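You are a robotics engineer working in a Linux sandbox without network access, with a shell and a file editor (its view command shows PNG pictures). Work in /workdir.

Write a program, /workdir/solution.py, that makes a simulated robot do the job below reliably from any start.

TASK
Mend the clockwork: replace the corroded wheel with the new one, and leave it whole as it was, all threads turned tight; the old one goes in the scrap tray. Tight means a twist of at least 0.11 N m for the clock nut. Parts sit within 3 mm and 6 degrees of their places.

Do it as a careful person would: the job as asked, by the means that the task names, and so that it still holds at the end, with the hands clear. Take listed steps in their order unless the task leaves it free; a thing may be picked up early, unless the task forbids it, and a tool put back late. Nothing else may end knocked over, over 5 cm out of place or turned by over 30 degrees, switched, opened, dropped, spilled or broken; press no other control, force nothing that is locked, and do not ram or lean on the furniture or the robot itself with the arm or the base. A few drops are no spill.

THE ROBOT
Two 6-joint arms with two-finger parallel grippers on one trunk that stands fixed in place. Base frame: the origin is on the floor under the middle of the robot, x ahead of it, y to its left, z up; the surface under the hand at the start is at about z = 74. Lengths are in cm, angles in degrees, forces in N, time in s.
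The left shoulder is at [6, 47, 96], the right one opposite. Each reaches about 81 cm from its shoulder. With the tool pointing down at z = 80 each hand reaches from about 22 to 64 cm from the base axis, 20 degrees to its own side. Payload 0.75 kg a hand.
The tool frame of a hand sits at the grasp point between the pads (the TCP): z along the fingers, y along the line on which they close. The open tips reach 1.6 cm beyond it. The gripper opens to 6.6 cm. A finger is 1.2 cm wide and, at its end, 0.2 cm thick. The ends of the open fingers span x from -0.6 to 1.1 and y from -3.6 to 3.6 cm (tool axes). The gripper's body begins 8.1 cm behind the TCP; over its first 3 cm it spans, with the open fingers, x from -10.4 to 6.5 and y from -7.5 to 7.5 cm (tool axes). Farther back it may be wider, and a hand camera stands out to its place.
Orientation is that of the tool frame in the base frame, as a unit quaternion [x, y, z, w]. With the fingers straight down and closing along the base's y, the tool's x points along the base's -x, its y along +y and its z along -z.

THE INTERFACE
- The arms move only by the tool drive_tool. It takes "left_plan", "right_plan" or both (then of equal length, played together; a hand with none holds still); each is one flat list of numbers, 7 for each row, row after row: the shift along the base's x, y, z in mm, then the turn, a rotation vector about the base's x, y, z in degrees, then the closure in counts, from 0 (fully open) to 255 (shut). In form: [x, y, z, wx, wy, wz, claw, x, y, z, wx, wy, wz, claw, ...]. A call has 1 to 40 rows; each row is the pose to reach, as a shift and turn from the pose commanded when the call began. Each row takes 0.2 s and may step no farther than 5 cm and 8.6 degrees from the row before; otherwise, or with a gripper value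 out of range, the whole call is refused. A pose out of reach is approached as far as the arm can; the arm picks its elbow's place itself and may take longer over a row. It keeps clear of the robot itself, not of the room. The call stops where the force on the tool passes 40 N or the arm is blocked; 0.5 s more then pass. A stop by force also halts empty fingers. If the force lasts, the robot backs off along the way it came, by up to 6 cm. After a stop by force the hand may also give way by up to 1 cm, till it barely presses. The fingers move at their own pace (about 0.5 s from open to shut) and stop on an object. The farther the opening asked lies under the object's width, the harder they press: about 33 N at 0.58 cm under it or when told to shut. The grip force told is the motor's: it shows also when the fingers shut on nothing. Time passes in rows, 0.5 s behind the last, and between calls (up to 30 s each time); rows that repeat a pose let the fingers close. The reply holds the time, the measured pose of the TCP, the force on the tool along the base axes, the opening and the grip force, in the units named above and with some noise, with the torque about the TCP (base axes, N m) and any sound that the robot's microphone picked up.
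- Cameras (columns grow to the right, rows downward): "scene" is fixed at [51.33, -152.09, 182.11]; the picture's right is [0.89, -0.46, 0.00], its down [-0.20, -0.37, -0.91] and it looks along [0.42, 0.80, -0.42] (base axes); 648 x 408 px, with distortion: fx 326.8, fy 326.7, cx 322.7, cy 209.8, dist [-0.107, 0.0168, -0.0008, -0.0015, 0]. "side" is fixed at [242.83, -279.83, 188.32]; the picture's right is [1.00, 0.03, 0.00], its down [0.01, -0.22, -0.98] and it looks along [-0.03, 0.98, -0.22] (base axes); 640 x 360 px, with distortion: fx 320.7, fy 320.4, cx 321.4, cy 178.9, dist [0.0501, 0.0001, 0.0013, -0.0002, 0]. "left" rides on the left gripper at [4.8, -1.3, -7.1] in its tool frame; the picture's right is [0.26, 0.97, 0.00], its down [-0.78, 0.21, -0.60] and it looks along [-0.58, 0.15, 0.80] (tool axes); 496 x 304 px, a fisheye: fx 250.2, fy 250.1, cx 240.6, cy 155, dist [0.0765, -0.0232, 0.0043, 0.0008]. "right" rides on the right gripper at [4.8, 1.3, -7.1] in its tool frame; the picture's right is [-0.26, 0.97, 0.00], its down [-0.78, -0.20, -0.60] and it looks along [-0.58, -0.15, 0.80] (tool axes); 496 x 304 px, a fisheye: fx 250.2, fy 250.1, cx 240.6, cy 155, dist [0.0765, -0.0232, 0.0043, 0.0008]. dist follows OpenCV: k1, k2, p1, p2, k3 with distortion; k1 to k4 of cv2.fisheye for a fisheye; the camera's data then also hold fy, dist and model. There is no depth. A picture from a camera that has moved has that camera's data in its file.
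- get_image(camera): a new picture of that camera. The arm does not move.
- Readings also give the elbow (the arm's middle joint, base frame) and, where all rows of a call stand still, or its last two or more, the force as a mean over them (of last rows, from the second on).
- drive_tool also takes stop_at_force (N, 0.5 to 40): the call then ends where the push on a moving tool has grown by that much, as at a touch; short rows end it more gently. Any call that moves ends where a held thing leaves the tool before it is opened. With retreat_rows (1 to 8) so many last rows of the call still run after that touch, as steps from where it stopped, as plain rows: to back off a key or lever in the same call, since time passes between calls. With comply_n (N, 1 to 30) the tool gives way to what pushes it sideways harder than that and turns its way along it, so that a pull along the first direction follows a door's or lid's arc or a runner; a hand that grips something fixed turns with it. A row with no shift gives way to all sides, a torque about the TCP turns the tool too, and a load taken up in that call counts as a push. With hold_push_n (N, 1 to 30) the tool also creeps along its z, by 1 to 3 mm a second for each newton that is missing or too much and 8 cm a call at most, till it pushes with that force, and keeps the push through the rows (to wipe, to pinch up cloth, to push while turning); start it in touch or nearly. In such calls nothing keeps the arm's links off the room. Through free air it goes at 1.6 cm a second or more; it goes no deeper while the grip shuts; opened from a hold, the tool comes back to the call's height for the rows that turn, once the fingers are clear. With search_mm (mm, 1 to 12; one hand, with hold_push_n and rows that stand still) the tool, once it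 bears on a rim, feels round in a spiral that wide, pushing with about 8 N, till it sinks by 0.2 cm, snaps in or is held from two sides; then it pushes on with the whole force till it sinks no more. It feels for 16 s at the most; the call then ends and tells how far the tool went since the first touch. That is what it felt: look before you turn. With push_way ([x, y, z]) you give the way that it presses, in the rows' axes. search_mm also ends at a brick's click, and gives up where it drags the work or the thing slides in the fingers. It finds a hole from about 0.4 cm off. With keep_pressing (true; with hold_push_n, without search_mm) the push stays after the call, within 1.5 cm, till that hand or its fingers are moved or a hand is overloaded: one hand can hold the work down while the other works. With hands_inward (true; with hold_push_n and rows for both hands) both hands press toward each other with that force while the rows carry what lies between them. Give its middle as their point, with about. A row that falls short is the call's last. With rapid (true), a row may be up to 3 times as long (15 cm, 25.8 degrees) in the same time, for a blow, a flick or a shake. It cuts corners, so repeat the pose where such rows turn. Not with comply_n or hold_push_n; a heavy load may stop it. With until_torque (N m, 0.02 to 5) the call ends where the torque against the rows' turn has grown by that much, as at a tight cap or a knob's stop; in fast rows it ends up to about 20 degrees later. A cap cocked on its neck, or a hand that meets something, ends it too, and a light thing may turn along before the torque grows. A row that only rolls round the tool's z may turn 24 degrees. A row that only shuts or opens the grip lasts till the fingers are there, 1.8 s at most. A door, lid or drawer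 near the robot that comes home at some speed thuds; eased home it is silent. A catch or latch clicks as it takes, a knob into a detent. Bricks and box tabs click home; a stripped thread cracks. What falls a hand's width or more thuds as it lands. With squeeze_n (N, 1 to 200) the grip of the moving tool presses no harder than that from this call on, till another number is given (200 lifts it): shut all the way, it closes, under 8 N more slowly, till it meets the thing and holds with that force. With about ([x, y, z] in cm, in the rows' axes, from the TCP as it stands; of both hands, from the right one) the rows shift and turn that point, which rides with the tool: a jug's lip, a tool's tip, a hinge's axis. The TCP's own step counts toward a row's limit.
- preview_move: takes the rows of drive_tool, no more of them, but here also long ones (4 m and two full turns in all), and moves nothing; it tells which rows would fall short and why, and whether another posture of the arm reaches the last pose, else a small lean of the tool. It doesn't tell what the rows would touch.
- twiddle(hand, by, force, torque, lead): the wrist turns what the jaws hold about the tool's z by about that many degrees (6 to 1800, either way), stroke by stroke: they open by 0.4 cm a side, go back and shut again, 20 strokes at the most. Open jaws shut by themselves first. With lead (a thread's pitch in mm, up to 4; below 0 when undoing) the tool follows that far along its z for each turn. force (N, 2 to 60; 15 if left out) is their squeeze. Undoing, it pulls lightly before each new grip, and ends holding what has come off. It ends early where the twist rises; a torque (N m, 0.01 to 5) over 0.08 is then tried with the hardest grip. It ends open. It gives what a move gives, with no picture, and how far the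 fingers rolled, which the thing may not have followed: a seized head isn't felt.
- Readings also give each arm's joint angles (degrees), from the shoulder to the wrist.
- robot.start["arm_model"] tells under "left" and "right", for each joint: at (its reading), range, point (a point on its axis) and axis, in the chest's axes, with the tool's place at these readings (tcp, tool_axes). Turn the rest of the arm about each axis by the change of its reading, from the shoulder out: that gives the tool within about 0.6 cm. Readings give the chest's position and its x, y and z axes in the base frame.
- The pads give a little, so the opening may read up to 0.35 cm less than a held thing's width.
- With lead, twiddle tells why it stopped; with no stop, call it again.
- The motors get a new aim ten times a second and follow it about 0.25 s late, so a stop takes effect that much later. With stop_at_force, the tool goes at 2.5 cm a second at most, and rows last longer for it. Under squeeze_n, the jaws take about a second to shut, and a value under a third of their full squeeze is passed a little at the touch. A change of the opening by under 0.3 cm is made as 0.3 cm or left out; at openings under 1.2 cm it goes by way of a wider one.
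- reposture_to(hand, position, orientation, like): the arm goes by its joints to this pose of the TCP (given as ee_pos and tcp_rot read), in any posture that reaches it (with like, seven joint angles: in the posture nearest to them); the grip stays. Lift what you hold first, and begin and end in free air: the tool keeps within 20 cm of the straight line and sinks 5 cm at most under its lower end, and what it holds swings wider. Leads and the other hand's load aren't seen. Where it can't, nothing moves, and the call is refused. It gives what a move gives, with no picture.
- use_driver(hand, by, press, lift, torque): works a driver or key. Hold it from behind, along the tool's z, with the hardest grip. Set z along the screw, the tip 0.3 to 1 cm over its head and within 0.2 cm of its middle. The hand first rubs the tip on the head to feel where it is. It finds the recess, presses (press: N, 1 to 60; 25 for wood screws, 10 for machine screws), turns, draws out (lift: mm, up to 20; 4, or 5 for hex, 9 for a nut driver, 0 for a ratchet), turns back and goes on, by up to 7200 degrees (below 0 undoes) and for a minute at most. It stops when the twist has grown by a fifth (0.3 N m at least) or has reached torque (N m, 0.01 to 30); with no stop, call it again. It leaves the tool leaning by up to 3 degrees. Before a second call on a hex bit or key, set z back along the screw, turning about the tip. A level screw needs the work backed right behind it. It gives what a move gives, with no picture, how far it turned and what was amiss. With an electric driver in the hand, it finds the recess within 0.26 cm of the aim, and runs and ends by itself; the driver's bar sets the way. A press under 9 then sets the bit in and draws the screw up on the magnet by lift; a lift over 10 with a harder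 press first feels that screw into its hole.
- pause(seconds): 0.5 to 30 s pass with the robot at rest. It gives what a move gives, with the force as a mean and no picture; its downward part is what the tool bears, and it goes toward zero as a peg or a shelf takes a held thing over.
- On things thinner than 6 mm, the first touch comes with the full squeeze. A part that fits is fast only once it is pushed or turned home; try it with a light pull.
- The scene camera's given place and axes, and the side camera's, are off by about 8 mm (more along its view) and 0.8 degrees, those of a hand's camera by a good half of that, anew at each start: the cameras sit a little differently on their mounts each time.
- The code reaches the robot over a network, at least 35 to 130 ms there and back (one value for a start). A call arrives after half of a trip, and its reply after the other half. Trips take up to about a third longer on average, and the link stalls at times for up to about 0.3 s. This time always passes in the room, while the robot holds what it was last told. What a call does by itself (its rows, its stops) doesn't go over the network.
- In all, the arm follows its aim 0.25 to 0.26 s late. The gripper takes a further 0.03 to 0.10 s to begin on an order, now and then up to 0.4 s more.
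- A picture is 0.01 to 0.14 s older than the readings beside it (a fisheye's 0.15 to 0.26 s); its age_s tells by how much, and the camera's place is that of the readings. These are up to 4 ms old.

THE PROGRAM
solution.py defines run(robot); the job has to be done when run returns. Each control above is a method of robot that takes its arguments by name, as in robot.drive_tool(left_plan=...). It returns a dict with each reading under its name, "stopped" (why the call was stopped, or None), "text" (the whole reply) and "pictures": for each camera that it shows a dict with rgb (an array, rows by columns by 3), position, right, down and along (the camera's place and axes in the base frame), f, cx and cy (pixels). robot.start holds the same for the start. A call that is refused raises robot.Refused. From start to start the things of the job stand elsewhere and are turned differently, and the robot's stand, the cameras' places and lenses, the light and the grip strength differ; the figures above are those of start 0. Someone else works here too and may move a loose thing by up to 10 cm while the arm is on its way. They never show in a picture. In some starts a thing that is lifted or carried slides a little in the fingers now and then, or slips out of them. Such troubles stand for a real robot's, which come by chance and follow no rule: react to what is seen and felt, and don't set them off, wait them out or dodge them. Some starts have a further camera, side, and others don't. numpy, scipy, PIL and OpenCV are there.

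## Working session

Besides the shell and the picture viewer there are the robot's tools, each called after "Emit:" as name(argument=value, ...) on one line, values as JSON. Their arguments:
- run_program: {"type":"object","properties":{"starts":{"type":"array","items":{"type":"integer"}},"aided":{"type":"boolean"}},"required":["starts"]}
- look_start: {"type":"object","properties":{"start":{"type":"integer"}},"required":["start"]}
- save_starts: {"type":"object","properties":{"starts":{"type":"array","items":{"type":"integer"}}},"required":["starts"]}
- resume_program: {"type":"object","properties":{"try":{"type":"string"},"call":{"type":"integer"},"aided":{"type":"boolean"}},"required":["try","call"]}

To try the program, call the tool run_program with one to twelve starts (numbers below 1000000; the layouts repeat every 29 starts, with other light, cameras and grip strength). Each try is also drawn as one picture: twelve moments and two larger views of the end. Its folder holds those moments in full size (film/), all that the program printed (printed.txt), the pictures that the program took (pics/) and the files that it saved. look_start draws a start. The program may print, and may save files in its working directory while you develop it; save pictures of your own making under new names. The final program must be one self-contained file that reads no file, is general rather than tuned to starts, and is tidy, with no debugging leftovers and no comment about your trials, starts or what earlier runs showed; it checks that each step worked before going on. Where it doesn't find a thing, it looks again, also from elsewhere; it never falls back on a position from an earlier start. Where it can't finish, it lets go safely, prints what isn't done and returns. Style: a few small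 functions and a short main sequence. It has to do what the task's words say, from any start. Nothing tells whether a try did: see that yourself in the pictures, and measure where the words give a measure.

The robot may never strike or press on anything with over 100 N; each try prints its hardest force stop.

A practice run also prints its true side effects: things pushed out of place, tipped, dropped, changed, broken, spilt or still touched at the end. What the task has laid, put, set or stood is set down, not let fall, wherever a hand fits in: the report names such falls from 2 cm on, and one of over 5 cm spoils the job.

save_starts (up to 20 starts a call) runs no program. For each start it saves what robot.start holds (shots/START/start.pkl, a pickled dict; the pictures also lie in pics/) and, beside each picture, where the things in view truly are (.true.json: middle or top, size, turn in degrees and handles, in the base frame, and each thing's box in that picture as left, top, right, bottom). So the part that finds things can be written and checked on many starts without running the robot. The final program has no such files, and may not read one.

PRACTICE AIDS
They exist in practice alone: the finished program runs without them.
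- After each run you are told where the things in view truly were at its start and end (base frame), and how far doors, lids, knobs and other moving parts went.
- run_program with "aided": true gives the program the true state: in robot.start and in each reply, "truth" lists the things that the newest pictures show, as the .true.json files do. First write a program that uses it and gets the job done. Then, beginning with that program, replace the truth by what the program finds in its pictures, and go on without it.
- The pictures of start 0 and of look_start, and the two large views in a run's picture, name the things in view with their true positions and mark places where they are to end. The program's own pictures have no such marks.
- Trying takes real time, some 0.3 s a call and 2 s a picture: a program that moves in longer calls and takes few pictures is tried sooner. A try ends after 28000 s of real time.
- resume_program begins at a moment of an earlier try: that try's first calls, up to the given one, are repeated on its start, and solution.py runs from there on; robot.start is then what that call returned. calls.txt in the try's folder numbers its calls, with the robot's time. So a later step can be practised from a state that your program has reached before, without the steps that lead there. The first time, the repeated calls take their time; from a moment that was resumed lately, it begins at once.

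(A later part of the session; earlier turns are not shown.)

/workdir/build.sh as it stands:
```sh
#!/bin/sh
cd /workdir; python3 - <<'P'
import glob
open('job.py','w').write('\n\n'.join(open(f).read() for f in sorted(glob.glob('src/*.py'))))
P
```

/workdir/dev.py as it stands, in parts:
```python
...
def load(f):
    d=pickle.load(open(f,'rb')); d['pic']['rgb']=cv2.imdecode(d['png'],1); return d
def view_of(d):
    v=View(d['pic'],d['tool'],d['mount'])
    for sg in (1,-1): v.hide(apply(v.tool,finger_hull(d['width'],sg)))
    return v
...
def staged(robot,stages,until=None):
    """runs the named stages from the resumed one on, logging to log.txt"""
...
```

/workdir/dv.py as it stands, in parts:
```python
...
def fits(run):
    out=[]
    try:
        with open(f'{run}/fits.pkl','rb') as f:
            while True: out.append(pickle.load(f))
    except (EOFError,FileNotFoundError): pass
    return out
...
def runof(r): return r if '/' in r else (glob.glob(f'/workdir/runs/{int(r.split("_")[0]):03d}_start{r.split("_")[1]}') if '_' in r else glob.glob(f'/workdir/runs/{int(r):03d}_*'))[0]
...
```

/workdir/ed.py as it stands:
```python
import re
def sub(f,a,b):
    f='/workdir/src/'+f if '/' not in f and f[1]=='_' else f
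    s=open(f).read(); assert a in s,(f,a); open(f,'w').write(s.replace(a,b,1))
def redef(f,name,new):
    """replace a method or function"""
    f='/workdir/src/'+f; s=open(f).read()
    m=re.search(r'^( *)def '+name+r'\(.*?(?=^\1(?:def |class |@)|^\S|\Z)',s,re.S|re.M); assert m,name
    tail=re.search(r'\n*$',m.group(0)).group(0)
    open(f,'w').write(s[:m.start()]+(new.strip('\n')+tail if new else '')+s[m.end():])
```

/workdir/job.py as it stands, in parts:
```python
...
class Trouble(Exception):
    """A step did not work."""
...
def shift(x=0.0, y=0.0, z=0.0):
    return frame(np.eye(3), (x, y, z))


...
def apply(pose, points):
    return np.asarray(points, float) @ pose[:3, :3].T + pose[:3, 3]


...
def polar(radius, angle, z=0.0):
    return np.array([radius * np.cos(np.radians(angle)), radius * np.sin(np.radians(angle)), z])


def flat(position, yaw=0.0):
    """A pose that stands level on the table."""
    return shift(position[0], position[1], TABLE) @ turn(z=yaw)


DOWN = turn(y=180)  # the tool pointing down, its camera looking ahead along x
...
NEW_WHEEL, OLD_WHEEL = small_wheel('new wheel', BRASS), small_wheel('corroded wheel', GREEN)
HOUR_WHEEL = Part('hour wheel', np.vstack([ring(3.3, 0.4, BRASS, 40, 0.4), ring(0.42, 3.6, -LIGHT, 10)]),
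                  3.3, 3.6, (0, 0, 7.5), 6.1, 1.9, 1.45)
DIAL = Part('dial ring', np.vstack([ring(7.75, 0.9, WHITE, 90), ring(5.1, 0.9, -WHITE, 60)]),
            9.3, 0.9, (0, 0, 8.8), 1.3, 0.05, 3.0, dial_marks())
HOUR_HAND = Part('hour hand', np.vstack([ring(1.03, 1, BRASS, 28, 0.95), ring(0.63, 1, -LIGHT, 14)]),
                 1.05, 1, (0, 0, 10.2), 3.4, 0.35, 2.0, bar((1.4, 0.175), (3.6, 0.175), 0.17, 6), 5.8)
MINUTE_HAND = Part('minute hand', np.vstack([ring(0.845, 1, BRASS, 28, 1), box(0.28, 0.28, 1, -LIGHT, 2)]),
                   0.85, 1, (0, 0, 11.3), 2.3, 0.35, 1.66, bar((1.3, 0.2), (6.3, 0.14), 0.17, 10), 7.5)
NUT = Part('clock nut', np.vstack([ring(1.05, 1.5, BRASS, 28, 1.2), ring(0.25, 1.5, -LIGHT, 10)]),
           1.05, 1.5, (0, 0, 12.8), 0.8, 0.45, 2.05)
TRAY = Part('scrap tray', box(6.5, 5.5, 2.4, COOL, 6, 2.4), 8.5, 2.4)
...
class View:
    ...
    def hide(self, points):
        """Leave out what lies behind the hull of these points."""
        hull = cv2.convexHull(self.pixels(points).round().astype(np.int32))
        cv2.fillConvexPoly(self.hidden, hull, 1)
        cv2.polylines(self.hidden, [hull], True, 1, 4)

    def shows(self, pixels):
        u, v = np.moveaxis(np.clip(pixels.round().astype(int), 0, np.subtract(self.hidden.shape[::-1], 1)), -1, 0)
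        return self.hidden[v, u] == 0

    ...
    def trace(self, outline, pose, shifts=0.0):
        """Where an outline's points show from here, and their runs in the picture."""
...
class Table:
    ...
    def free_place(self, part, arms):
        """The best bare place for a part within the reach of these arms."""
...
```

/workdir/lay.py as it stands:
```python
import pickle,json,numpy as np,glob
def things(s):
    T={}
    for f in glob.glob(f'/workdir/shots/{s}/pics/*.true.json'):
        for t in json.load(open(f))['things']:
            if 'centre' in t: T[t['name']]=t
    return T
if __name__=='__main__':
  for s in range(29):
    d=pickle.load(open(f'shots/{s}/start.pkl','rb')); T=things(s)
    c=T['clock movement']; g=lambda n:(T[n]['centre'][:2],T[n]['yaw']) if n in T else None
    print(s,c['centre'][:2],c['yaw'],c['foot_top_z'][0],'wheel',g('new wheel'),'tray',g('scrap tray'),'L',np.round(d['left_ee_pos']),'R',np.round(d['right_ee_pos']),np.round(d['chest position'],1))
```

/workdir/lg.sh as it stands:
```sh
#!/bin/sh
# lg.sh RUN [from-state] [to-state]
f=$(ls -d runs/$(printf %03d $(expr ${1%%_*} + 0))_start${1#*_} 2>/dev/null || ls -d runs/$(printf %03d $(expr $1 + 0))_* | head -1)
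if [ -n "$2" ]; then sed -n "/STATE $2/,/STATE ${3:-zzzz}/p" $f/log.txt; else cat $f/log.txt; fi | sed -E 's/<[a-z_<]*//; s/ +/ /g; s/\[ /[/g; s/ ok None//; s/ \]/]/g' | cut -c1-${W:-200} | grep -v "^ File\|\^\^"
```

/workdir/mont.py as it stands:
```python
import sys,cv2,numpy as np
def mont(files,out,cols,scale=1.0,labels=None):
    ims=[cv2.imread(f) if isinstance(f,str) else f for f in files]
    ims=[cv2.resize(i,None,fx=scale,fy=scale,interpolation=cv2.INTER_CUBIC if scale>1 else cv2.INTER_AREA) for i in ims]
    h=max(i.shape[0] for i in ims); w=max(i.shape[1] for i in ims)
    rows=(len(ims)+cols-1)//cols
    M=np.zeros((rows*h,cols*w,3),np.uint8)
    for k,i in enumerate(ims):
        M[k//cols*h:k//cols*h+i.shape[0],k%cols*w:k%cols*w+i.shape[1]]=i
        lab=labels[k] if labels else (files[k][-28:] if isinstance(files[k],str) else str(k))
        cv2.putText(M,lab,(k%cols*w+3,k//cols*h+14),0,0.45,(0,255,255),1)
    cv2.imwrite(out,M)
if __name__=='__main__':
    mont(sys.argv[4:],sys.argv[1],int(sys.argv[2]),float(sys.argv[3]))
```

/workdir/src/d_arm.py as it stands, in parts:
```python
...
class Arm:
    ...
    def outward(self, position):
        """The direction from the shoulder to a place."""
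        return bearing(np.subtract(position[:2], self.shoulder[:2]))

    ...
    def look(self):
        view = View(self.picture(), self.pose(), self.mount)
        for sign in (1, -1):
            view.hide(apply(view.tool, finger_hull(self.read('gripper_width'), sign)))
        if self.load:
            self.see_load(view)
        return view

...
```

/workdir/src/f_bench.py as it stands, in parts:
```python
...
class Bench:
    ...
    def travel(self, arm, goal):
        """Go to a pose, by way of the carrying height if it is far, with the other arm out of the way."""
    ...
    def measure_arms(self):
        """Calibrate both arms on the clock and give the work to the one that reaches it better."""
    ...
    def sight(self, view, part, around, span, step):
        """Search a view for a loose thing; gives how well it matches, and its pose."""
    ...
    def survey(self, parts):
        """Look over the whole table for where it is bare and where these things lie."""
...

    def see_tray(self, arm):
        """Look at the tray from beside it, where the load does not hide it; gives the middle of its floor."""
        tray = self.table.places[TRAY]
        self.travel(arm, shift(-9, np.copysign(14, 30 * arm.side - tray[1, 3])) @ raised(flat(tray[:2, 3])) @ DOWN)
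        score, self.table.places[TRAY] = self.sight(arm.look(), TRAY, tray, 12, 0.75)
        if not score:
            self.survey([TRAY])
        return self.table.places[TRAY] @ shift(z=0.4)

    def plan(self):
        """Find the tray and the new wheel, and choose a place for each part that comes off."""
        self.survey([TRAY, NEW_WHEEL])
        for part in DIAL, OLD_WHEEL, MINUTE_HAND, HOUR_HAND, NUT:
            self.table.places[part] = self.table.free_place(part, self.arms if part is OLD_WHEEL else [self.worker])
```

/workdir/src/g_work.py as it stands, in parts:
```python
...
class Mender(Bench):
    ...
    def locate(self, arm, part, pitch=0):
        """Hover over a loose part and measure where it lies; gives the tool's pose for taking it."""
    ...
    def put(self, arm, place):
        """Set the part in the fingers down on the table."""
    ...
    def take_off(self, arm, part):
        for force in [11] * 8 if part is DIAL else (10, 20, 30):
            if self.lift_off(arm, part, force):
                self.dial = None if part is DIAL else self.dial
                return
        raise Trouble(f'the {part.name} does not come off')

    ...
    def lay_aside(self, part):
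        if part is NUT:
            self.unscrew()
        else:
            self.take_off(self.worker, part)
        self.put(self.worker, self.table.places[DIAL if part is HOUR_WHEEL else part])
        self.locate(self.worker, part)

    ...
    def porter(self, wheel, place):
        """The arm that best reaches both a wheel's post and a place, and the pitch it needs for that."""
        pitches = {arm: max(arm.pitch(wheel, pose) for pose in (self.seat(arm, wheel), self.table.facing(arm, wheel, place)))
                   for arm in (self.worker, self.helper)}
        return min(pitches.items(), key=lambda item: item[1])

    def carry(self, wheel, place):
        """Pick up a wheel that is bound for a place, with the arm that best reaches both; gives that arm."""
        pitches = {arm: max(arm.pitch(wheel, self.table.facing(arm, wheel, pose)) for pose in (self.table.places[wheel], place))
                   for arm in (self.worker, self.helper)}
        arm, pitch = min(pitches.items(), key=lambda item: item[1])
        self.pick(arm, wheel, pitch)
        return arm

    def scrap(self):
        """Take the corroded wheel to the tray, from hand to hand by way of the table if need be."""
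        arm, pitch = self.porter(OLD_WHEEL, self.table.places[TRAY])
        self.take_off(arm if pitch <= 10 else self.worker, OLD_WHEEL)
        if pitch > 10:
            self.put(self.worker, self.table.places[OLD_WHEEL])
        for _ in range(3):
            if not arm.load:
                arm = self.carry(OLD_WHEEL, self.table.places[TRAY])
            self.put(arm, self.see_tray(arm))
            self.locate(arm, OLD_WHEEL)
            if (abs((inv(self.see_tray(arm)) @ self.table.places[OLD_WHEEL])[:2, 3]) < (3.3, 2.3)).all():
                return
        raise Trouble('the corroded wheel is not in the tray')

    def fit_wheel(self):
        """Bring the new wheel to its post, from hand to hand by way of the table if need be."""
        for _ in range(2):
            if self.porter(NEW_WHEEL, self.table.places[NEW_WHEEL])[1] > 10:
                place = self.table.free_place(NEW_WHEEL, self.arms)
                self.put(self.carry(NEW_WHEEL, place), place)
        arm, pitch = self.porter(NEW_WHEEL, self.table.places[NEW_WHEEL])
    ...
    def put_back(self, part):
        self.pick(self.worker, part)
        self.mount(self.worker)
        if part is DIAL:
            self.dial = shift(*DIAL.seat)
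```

```bash
cd /workdir && W=220 ./lg.sh 35 off_hour_wheel | tail -50; python3 dv.py 35 2 1.8 5 6 7 8
```

```text
=== STATE off_hour_wheel t=432.8 calls 98
 [4] fit see_clock share 0.99 at [43.1 -8.6 73.97] yaw -17.9 tilt 0.0 moved [-0.12 0.06 -0.03 -0.03 0. -0.17]
 servo lift_off 2 calls err [0.01 0.04 0.08 0.52 -0.21 0.15]
 slide lift_off 5 calls left -0.03 err [0.05 -0.1 0.03 0.31 -0.33 -0.47] z/F 0.00/0 -0.20/-0 -0.63/0 -0.54/1 -0.73/1
 grip grab 1.44 22.6 N at [41.13 -4.77 83.05] F [2.8, 3.8, 2.8]
 slide lift_off 16 calls left -0.03 err [0.08 0.08 -0.03 1.5 -1.26 -0.09] z/F 0.00/-1 0.23/-1 0.23/-2 0.46/-1 0.50/-2 0.63/-2 0.72/-3 0.85/-3 1.02/-3 1.13/-3 1.28/-3 1.44/-3 1.60/-2 1.70/-4 1.98/-3 2.16/-3
 truth corroded wheel [42.7, -21.9, 93.5] yaw 224 tilt 1 z [92.6, 94.4]
 [5] search see_load score 0.98 at [42.96 -21.46 92.68] yaw -1
 [5] fit settle share 0.94 at [42.96 -21.47 92.79] yaw -0.7 tilt 0.7 moved [0.01 -0.01 0.11 0.01 0.3 0.14]
 [5] search sight score 0.48 at [53.09 -37.08 73.97] yaw -180
 truth corroded wheel [44.7, -33.3, 101.0] yaw 225 tilt 1 z [100.1, 101.9]
 [6] search see_load score 0.99 at [44.94 -32.79 100.4] yaw -0
 [6] fit settle share 0.88 at [44.94 -32.79 100.39] yaw -0.0 tilt 0.2 moved [0.01 0. -0.01 0.14 0.3 -0.02]
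 [6] search sight score 0.51 at [63.19 -6.85 74.] yaw 165
 truth corroded wheel [27.9, -14.2, 99.8] yaw 224 tilt 1 z [98.9, 100.7]
 [7] search see_load score 0.99 at [28.08 -13.75 99.06] yaw -1
 [7] fit settle share 0.91 at [28.06 -13.76 99.08] yaw -1.0 tilt 1.5 moved [-0.02 -0. 0.03 -0.18 -0.16 0.07]
 [7] search sight score 0.50 at [20.37 -30.78 74.] yaw 90
 truth corroded wheel [27.5, -35.4, 100.0] yaw 225 tilt 1 z [99.0, 100.9]
 [8] search see_load score 0.98 at [27.68 -34.86 99.41] yaw -0
 [8] fit settle share 0.91 at [27.7 -34.93 99.39] yaw 0.6 tilt 1.4 moved [0.02 -0.06 -0.02 -0.13 0.05 0.76]
 [8] search sight score 0.61 at [33.99 -24.97 74.] yaw 60
 truth corroded wheel [27.5, -35.6, 100.7] yaw 224 tilt 1 z [99.8, 101.7]
 [9] search sight score 0.44 at [67.01 52.92 74.] yaw 0
 [10] search sight score 0.52 at [28.44 -0.26 74.] yaw 75
 [11] search sight score 0.58 at [42.86 11. 74.] yaw 60
Traceback (most recent call last):
job.Trouble: the scrap tray was not found
```

View /workdir/v/m1.png

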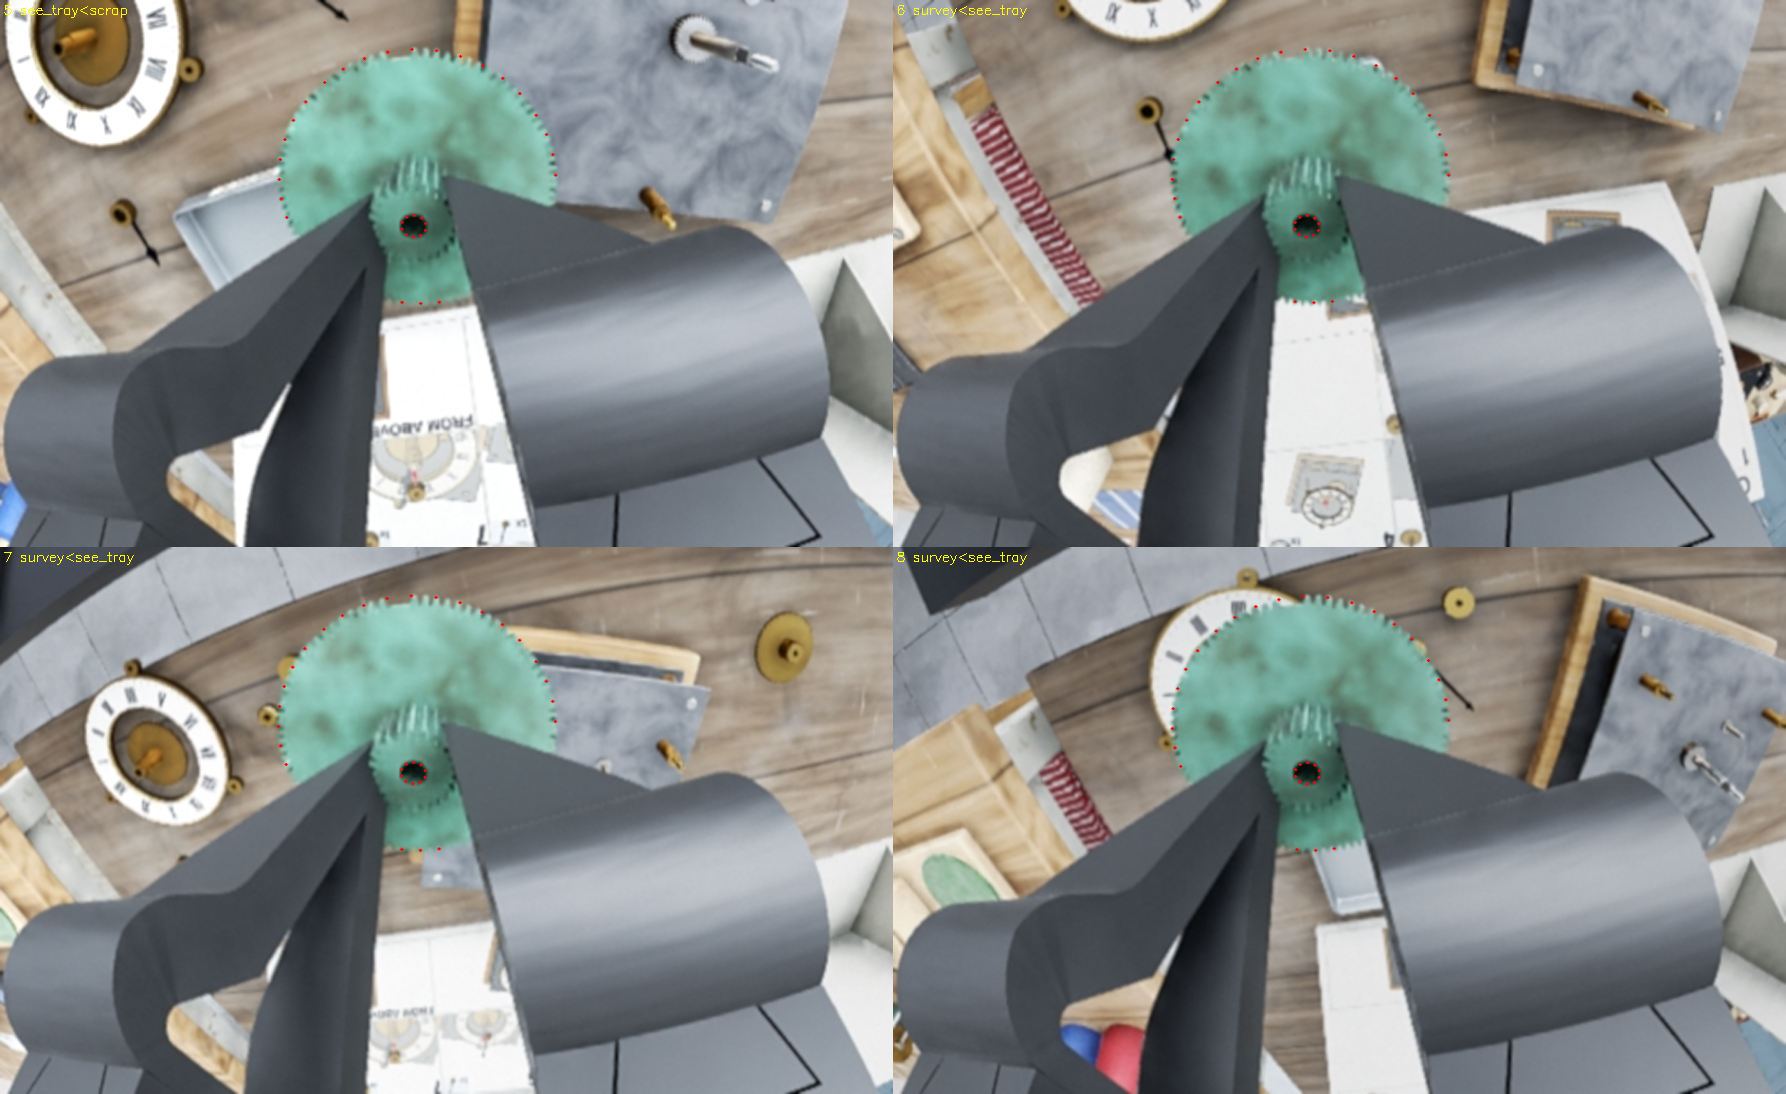

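```bash
cd /workdir && cat > t7.py <<'E'
from dv import *
run=runof('35'); d=load(f'{run}/snap_005.pkl'); F=[f for f in fits(run) if f[1]==5]
v=view_of(d); part=OLD_WHEEL
for angle in range(0,360,15):
    sector=[polar(r,angle+s,z) for r in (0,part.radius) for s in (0,15) for z in (0,1.5)]
    v.hide(apply(v.tool@d['held'],sector))
print(d['tool'][:3,3])
for up in (0,5):
  print('up',up)
  print('     ',' '.join(f'{dy:4d}' for dy in range(-28,29,4)))
  for dx in range(-8,13,2):
    row=[]
    for dy in range(-28,29,4):
        T=flat(d['tool'][:3,3]+(dx,dy,0))@shift(z=-up)
        _,px,_=v.trace(TRAY.outline,T); row.append(v.shows(px).mean())
    print(f'{dx:4d} ',' '.join(f'{x:4.2f}' for x in row))
E
python3 t7.py; grep -n "tray" runs/035_start3/*.txt | head; python3 lay.py | head -40
```

```text
[ 43.23 -21.51  95.  ]
up 0
       -28  -24  -20  -16  -12   -8   -4    0    4    8   12   16   20   24   28
  -8  0.58 0.62 0.67 0.58 0.50 0.38 0.38 0.29 0.29 0.21 0.08 0.00 0.00 0.00 0.00
  -6  0.75 0.83 0.79 0.67 0.50 0.29 0.21 0.21 0.25 0.38 0.33 0.33 0.29 0.25 0.21
  -4  0.83 1.00 0.92 0.71 0.46 0.29 0.21 0.21 0.25 0.38 0.42 0.38 0.38 0.33 0.25
  -2  0.88 1.00 1.00 0.79 0.58 0.29 0.21 0.21 0.25 0.33 0.46 0.46 0.42 0.42 0.29
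   0  0.96 1.00 1.00 0.83 0.67 0.42 0.21 0.21 0.29 0.38 0.54 0.54 0.50 0.50 0.33
   2  1.00 1.00 0.88 0.71 0.58 0.54 0.29 0.29 0.33 0.38 0.58 0.62 0.58 0.58 0.42
   4  0.88 0.79 0.67 0.54 0.50 0.46 0.33 0.38 0.42 0.42 0.58 0.67 0.67 0.67 0.46
   6  0.71 0.67 0.58 0.50 0.42 0.29 0.12 0.21 0.42 0.54 0.71 0.79 0.79 0.75 0.54
   8  0.62 0.58 0.50 0.42 0.29 0.12 0.00 0.12 0.29 0.46 0.58 0.71 0.79 0.92 0.83
  10  0.54 0.50 0.42 0.33 0.17 0.04 0.00 0.04 0.21 0.38 0.50 0.62 0.71 0.79 0.79
  12  0.46 0.42 0.33 0.25 0.12 0.00 0.00 0.00 0.17 0.29 0.46 0.54 0.62 0.71 0.75
up 5
       -28  -24  -20  -16  -12   -8   -4    0    4    8   12   16   20   24   28
  -8  0.88 0.75 0.62 0.54 0.50 0.42 0.38 0.33 0.29 0.17 0.04 0.00 0.00 0.00 0.00
  -6  1.00 0.88 0.75 0.62 0.54 0.33 0.21 0.21 0.25 0.33 0.29 0.29 0.25 0.25 0.25
  -4  1.00 1.00 0.88 0.67 0.50 0.29 0.21 0.21 0.29 0.38 0.38 0.38 0.33 0.33 0.33
  -2  1.00 1.00 1.00 0.71 0.54 0.29 0.17 0.21 0.29 0.33 0.46 0.46 0.42 0.42 0.42
   0  1.00 1.00 0.92 0.75 0.62 0.33 0.17 0.21 0.33 0.38 0.54 0.54 0.50 0.50 0.50
   2  1.00 1.00 0.88 0.75 0.58 0.46 0.25 0.25 0.33 0.42 0.58 0.58 0.58 0.58 0.58
   4  1.00 1.00 0.79 0.67 0.54 0.42 0.38 0.38 0.42 0.46 0.67 0.67 0.67 0.67 0.67
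   6  0.88 0.75 0.58 0.50 0.46 0.25 0.25 0.29 0.50 0.62 0.75 0.83 0.75 0.75 0.75
   8  0.71 0.62 0.50 0.38 0.29 0.08 0.00 0.17 0.38 0.50 0.71 0.92 1.00 1.00 1.00
  10  0.62 0.54 0.42 0.33 0.21 0.00 0.00 0.08 0.29 0.42 0.58 0.75 0.88 0.96 1.00
  12  0.54 0.46 0.33 0.25 0.12 0.00 0.00 0.00 0.21 0.33 0.50 0.62 0.71 0.79 0.92
runs/035_start3/log.txt:10:      truth scrap tray [52.0, -36.0, 75.2] yaw 0 tilt 0 z [74.0, 76.4]
runs/035_start3/log.txt:39:  [5] search see_load<look<see_tray score 0.98 at [ 42.96 -21.46  92.68] yaw -1
runs/035_start3/log.txt:41:  [5] search sight<see_tray<scrap score 0.48 at [ 53.09 -37.08  73.97] yaw -180
runs/035_start3/log.txt:45:  [6] search sight<survey<see_tray score 0.51 at [63.19 -6.85 74.  ] yaw 165
runs/035_start3/log.txt:49:  [7] search sight<survey<see_tray score 0.50 at [ 20.37 -30.78  74.  ] yaw 90
runs/035_start3/log.txt:53:  [8] search sight<survey<see_tray score 0.61 at [ 33.99 -24.97  74.  ] yaw 60
runs/035_start3/log.txt:55:  [9] search sight<survey<see_tray score 0.44 at [67.01 52.92 74.  ] yaw 0
runs/035_start3/log.txt:56:  [10] search sight<survey<see_tray score 0.52 at [28.44 -0.26 74.  ] yaw 75
runs/035_start3/log.txt:57:  [11] search sight<survey<see_tray score 0.58 at [42.86 11.   74.  ] yaw 60
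runs/035_start3/log.txt:66:    self.put(arm, self.see_tray(arm))
0 [46.3, -5.0] -74.0 74.0 wheel ([53.9, 20.1], 165.0) tray ([52.0, -36.0], -90.0) L [ 35.   7. 103.] R [ 31. -17. 108.] [ 0. -0. 96.]
1 [41.0, -3.7] -95.0 74.0 wheel ([52.5, 14.0], 88.0) tray None L [ 33.  13. 103.] R [ 26. -13. 109.] [-0.  0. 96.]
2 [45.8, 8.0] -143.0 74.0 wheel ([55.8, 36.3], -13.0) tray ([52.0, -36.0], -90.0) L [ 32.  15. 105.] R [ 33. -13. 103.] [-0.  0. 96.]
3 [43.0, -9.1] -108.0 74.0 wheel ([37.1, 14.3], -37.0) tray ([52.0, -36.0], -90.0) L [ 35.   5. 103.] R [ 32. -27. 110.] [ 0. -0. 96.]
4 [44.1, 7.9] -95.0 74.0 wheel ([50.2, -10.3], 84.0) tray None L [ 33.  14. 103.] R [ 33. -13. 103.] [-0.  0. 96.]
5 [45.3, 9.9] -44.0 74.0 wheel ([46.8, 34.1], -75.0) tray ([52.0, -36.0], -90.0) L [ 26.  13. 107.] R [ 34.  -9. 103.] [ 0.  0. 96.]
6 [42.8, -8.0] -109.0 74.0 wheel ([37.0, 13.7], 179.0) tray ([47.0, -36.0], -90.0) L [ 35.   4. 103.] R [ 30. -19. 109.] [-0.  0. 96.]
7 [46.9, 8.3] -56.0 74.0 wheel ([42.0, 32.9], -167.0) tray ([52.0, -36.0], -90.0) L [ 36.  21. 103.] R [ 34. -10. 103.] [ 0.  0. 96.]
8 [44.3, -8.8] -47.0 74.0 wheel ([52.7, 19.6], 127.0) tray None L [ 34.  10. 103.] R [ 28. -22. 115.] [-0. -0. 96.]
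9 [46.7, -8.8] -146.0 74.0 wheel ([42.6, 15.5], -60.0) tray ([52.0, -36.0], -90.0) L [ 29.   4. 109.] R [ 30. -18. 108.] [-0.  0. 96.]
10 [41.8, -4.5] -121.0 74.0 wheel ([42.1, 30.4], 42.0) tray ([47.0, -46.0], -90.0) L [ 28.   8. 107.] R [ 32. -15. 103.] [ 0.  0. 96.]
11 [41.2, -10.9] -55.0 74.0 wheel ([43.0, 11.4], -27.0) tray ([47.0, -51.0], -90.0) L [ 29.   4. 107.] R [ 38. -34. 111.] [ 0.  0. 96.]
12 [47.6, 6.0] -98.0 74.0 wheel ([55.8, 41.3], 128.0) tray ([57.0, -31.0], -90.0) L [ 35.  24. 103.] R [ 33. -12. 103.] [-0. -0. 96.]
13 [47.4, -9.7] -112.0 74.0 wheel ([56.4, 26.0], -9.0) tray None L [ 34.   9. 103.] R [ 29. -20. 112.] [-0. -0. 96.]
14 [41.1, -1.9] -89.0 74.0 wheel ([50.9, 19.9], -102.0) tray ([43.7, -24.1], -33.0) L [ 27.  10. 107.] R [ 32. -14. 103.] [-0. -0. 96.]
15 [38.9, 0.6] -96.0 74.0 wheel ([56.7, 13.2], 162.0) tray None L [ 32.  14. 103.] R [ 32. -16. 103.] [ 0. -0. 96.]
16 [43.6, -2.8] -71.0 74.0 wheel ([52.4, 20.5], 108.0) tray ([52.0, -36.0], -90.0) L [ 28.   9. 108.] R [ 30. -19. 110.] [-0. -0. 96.]
17 [46.5, 9.6] -116.0 74.0 wheel ([35.8, 32.6], 149.0) tray ([52.0, -36.0], -90.0) L [ 31.  17. 108.] R [ 34. -10. 103.] [ 0. -0. 96.]
18 [42.7, -14.1] -65.0 74.0 wheel ([39.9, 6.8], 134.0) tray ([47.0, -41.0], -90.0) L [ 35.   3. 103.] R [ 31. -28. 112.] [-0. -0. 96.]
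19 [40.5, -9.2] -86.0 74.0 wheel ([40.4, 31.4], 178.0) tray None L [ 35.   5. 103.] R [ 31. -18. 108.] [-0. -0. 96.]
20 [44.7, -12.4] -36.0 74.0 wheel ([44.1, 19.8], 92.0) tray ([52.0, -46.0], -90.0) L [ 35.   3. 103.] R [ 33. -26. 109.] [ 0.  0. 96.]
21 [40.4, 3.3] -62.0 74.0 wheel ([43.2, 30.7], 128.0) tray None L [ 33.  12. 103.] R [ 31. -16. 109.] [-0.  0. 96.]
22 [48.0, 6.4] -76.0 74.0 wheel ([46.8, 33.2], 125.0) tray ([59.6, -16.9], 174.0) L [ 36.  21. 103.] R [ 34. -11. 103.] [ 0. -0. 96.]
23 [48.2, 9.3] -85.0 74.0 wheel ([54.4, 33.5], -20.0) tray ([52.0, -36.0], -90.0) L [ 30.  18. 109.] R [ 33. -11. 103.] [ 0.  0. 96.]
24 [39.0, 0.0] -89.0 74.0 wheel ([38.6, 21.3], 87.0) tray ([42.0, -36.0], -90.0) L [ 27.  11. 108.] R [ 32. -15. 103.] [ 0.  0. 96.]
25 [39.0, -6.3] -82.0 74.0 wheel ([40.3, 12.5], -164.0) tray ([47.0, -46.0], -90.0) L [ 34.   8. 103.] R [ 31. -28. 112.] [ 0. -0. 96.]
26 [47.0, -5.9] -106.0 74.0 wheel ([53.4, 34.7], -32.0) tray ([57.0, -31.0], -90.0) L [ 28.   8. 107.] R [ 36. -21. 106.] [-0.  0. 96.]
27 [40.6, -10.4] -110.0 74.0 wheel ([34.0, 12.7], -108.0) tray None L [ 28.   6. 105.] R [ 33. -25. 110.] [ 0.  0. 96.]
28 [42.4, 6.5] -110.0 74.0 wheel ([53.5, 33.5], -44.0) tray None L [ 37.  20. 103.] R [ 28.  -8. 107.] [-0. -0. 96.]
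```

```bash
cd /workdir && cat > e1.py <<'E'
from ed import *
redef('f_bench.py','see_tray','''
    def see_tray(self, arm):
        """Look at the tray from beside it, where a load does not hide it; tells whether it shows."""
        tray = self.table.places[TRAY]
        for ahead, aside, up in (1, 21, 21), (-4, 24, 27), (4, 16, 27):
            beside = flat(tray[:2, 3], arm.outward(tray[:2, 3]) - 20 * arm.side) @ shift(ahead, -aside * arm.side, up)
            self.travel(arm, beside @ DOWN)
            score, self.table.places[TRAY] = self.sight(arm.look(), TRAY, tray, 12, 0.75)
            if score:
                return True
        return False
''')
redef('g_work.py','scrap','''
    def scrap(self):
        """Take the corroded wheel to the tray, from hand to hand by way of the table if need be."""
        places = self.table.places
        arm, pitch = self.porter(OLD_WHEEL, places[TRAY])
        self.take_off(arm if pitch <= 10 else self.worker, OLD_WHEEL)
        if pitch > 10:
            self.put(self.worker, places[OLD_WHEEL])
        for _ in range(3):
            if not arm.load:
                arm = self.carry(OLD_WHEEL, places[TRAY])
            if not self.see_tray(arm):
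                self.put(arm, self.table.free_place(OLD_WHEEL, [arm]))
                self.survey([TRAY])
                continue
            self.put(arm, places[TRAY] @ shift(z=0.4))
            self.locate(arm, OLD_WHEEL)
            if self.see_tray(arm) and (abs((inv(places[TRAY]) @ places[OLD_WHEEL])[:2, 3]) < (3.4, 2.4)).all():
                return
        raise Trouble('the corroded wheel is not in the tray')
''')
E
python3 e1.py && ./build.sh && cat > solution.py <<'E'
import sys; sys.path.insert(0,'/workdir')
from dev import *
nm=lambda p:p.name.replace(' ','_')
S=[('arms',lambda b:b.measure_arms()),('plan',lambda b:b.plan())]
S+=[('off_'+nm(p),lambda b,p=p:b.lay_aside(p)) for p in (NUT,MINUTE_HAND,HOUR_HAND,DIAL,HOUR_WHEEL)]
S+=[('scrap',lambda b:b.scrap()),('wheel',lambda b:b.fit_wheel())]
S+=[('on_'+nm(p),lambda b,p=p:b.put_back(p)) for p in (HOUR_WHEEL,DIAL,HOUR_HAND,MINUTE_HAND,NUT)]
def run(robot): staged(robot,S,'on_hour_hand')
E
```

```text
(no output)
```

Emit:
resume_program(try="035_start3", call=356, aided=true)

```text
start 3: the program ran to its end; ended at 703 s after 287 calls; force stops 0; side effects: none; picture: runs/036_start3/film.png
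truly, at the start (base frame, cm): clock movement middle [43.0, -9.1, 80.8], turned -108.0 degrees; hour wheel middle [43.0, -9.1, 83.3], turned -108.0 degrees; new wheel middle [37.1, 14.3, 74.9], turned -37.0 degrees; dial ring middle [43.6, -9.3, 83.2], turned -108.0 degrees; minute hand middle [46.1, -10.1, 85.8], turned -108.0 degrees; hour hand middle [45.2, -9.8, 84.7], turned -108.0 degrees; clock nut middle [43.0, -9.1, 87.1], turned -108.0 degrees; corroded wheel middle [41.1, -5.4, 81.7], turned -108.0 degrees; scrap tray top [52.0, -36.0, 74.4], turned -90.0 degrees; scrap tray middle [52.0, -36.0, 75.2], turned -90.0 degrees
truly, at the end (base frame, cm): clock movement middle [43.0, -9.1, 80.8], turned -108.0 degrees; hour wheel middle [43.0, -9.1, 83.3], turned -113.0 degrees; new wheel middle [41.1, -5.4, 81.7], turned -51.0 degrees; dial ring middle [43.6, -9.3, 83.2], turned -108.0 degrees; minute hand middle [35.6, -28.3, 74.5], turned -56.0 degrees; hour hand middle [45.2, -9.8, 84.7], turned -108.0 degrees; clock nut middle [29.8, -26.3, 74.7], turned 14.0 degrees; corroded wheel middle [52.4, -35.8, 75.3], turned 173.0 degrees; scrap tray top [52.0, -36.0, 74.4], turned -90.0 degrees; scrap tray middle [52.0, -36.0, 75.2], turned -90.0 degrees; leaflet middle [71.3, -25.0, 87.3], turned -92.0 degrees
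truly, parts that move: wool winder cone turns from 0 (shut) to 360 (open) degrees: 0 at the start, 0 to 0 on the way, 0 at the end
done on_hour_hand  calls 287 pics 27 real 350
```

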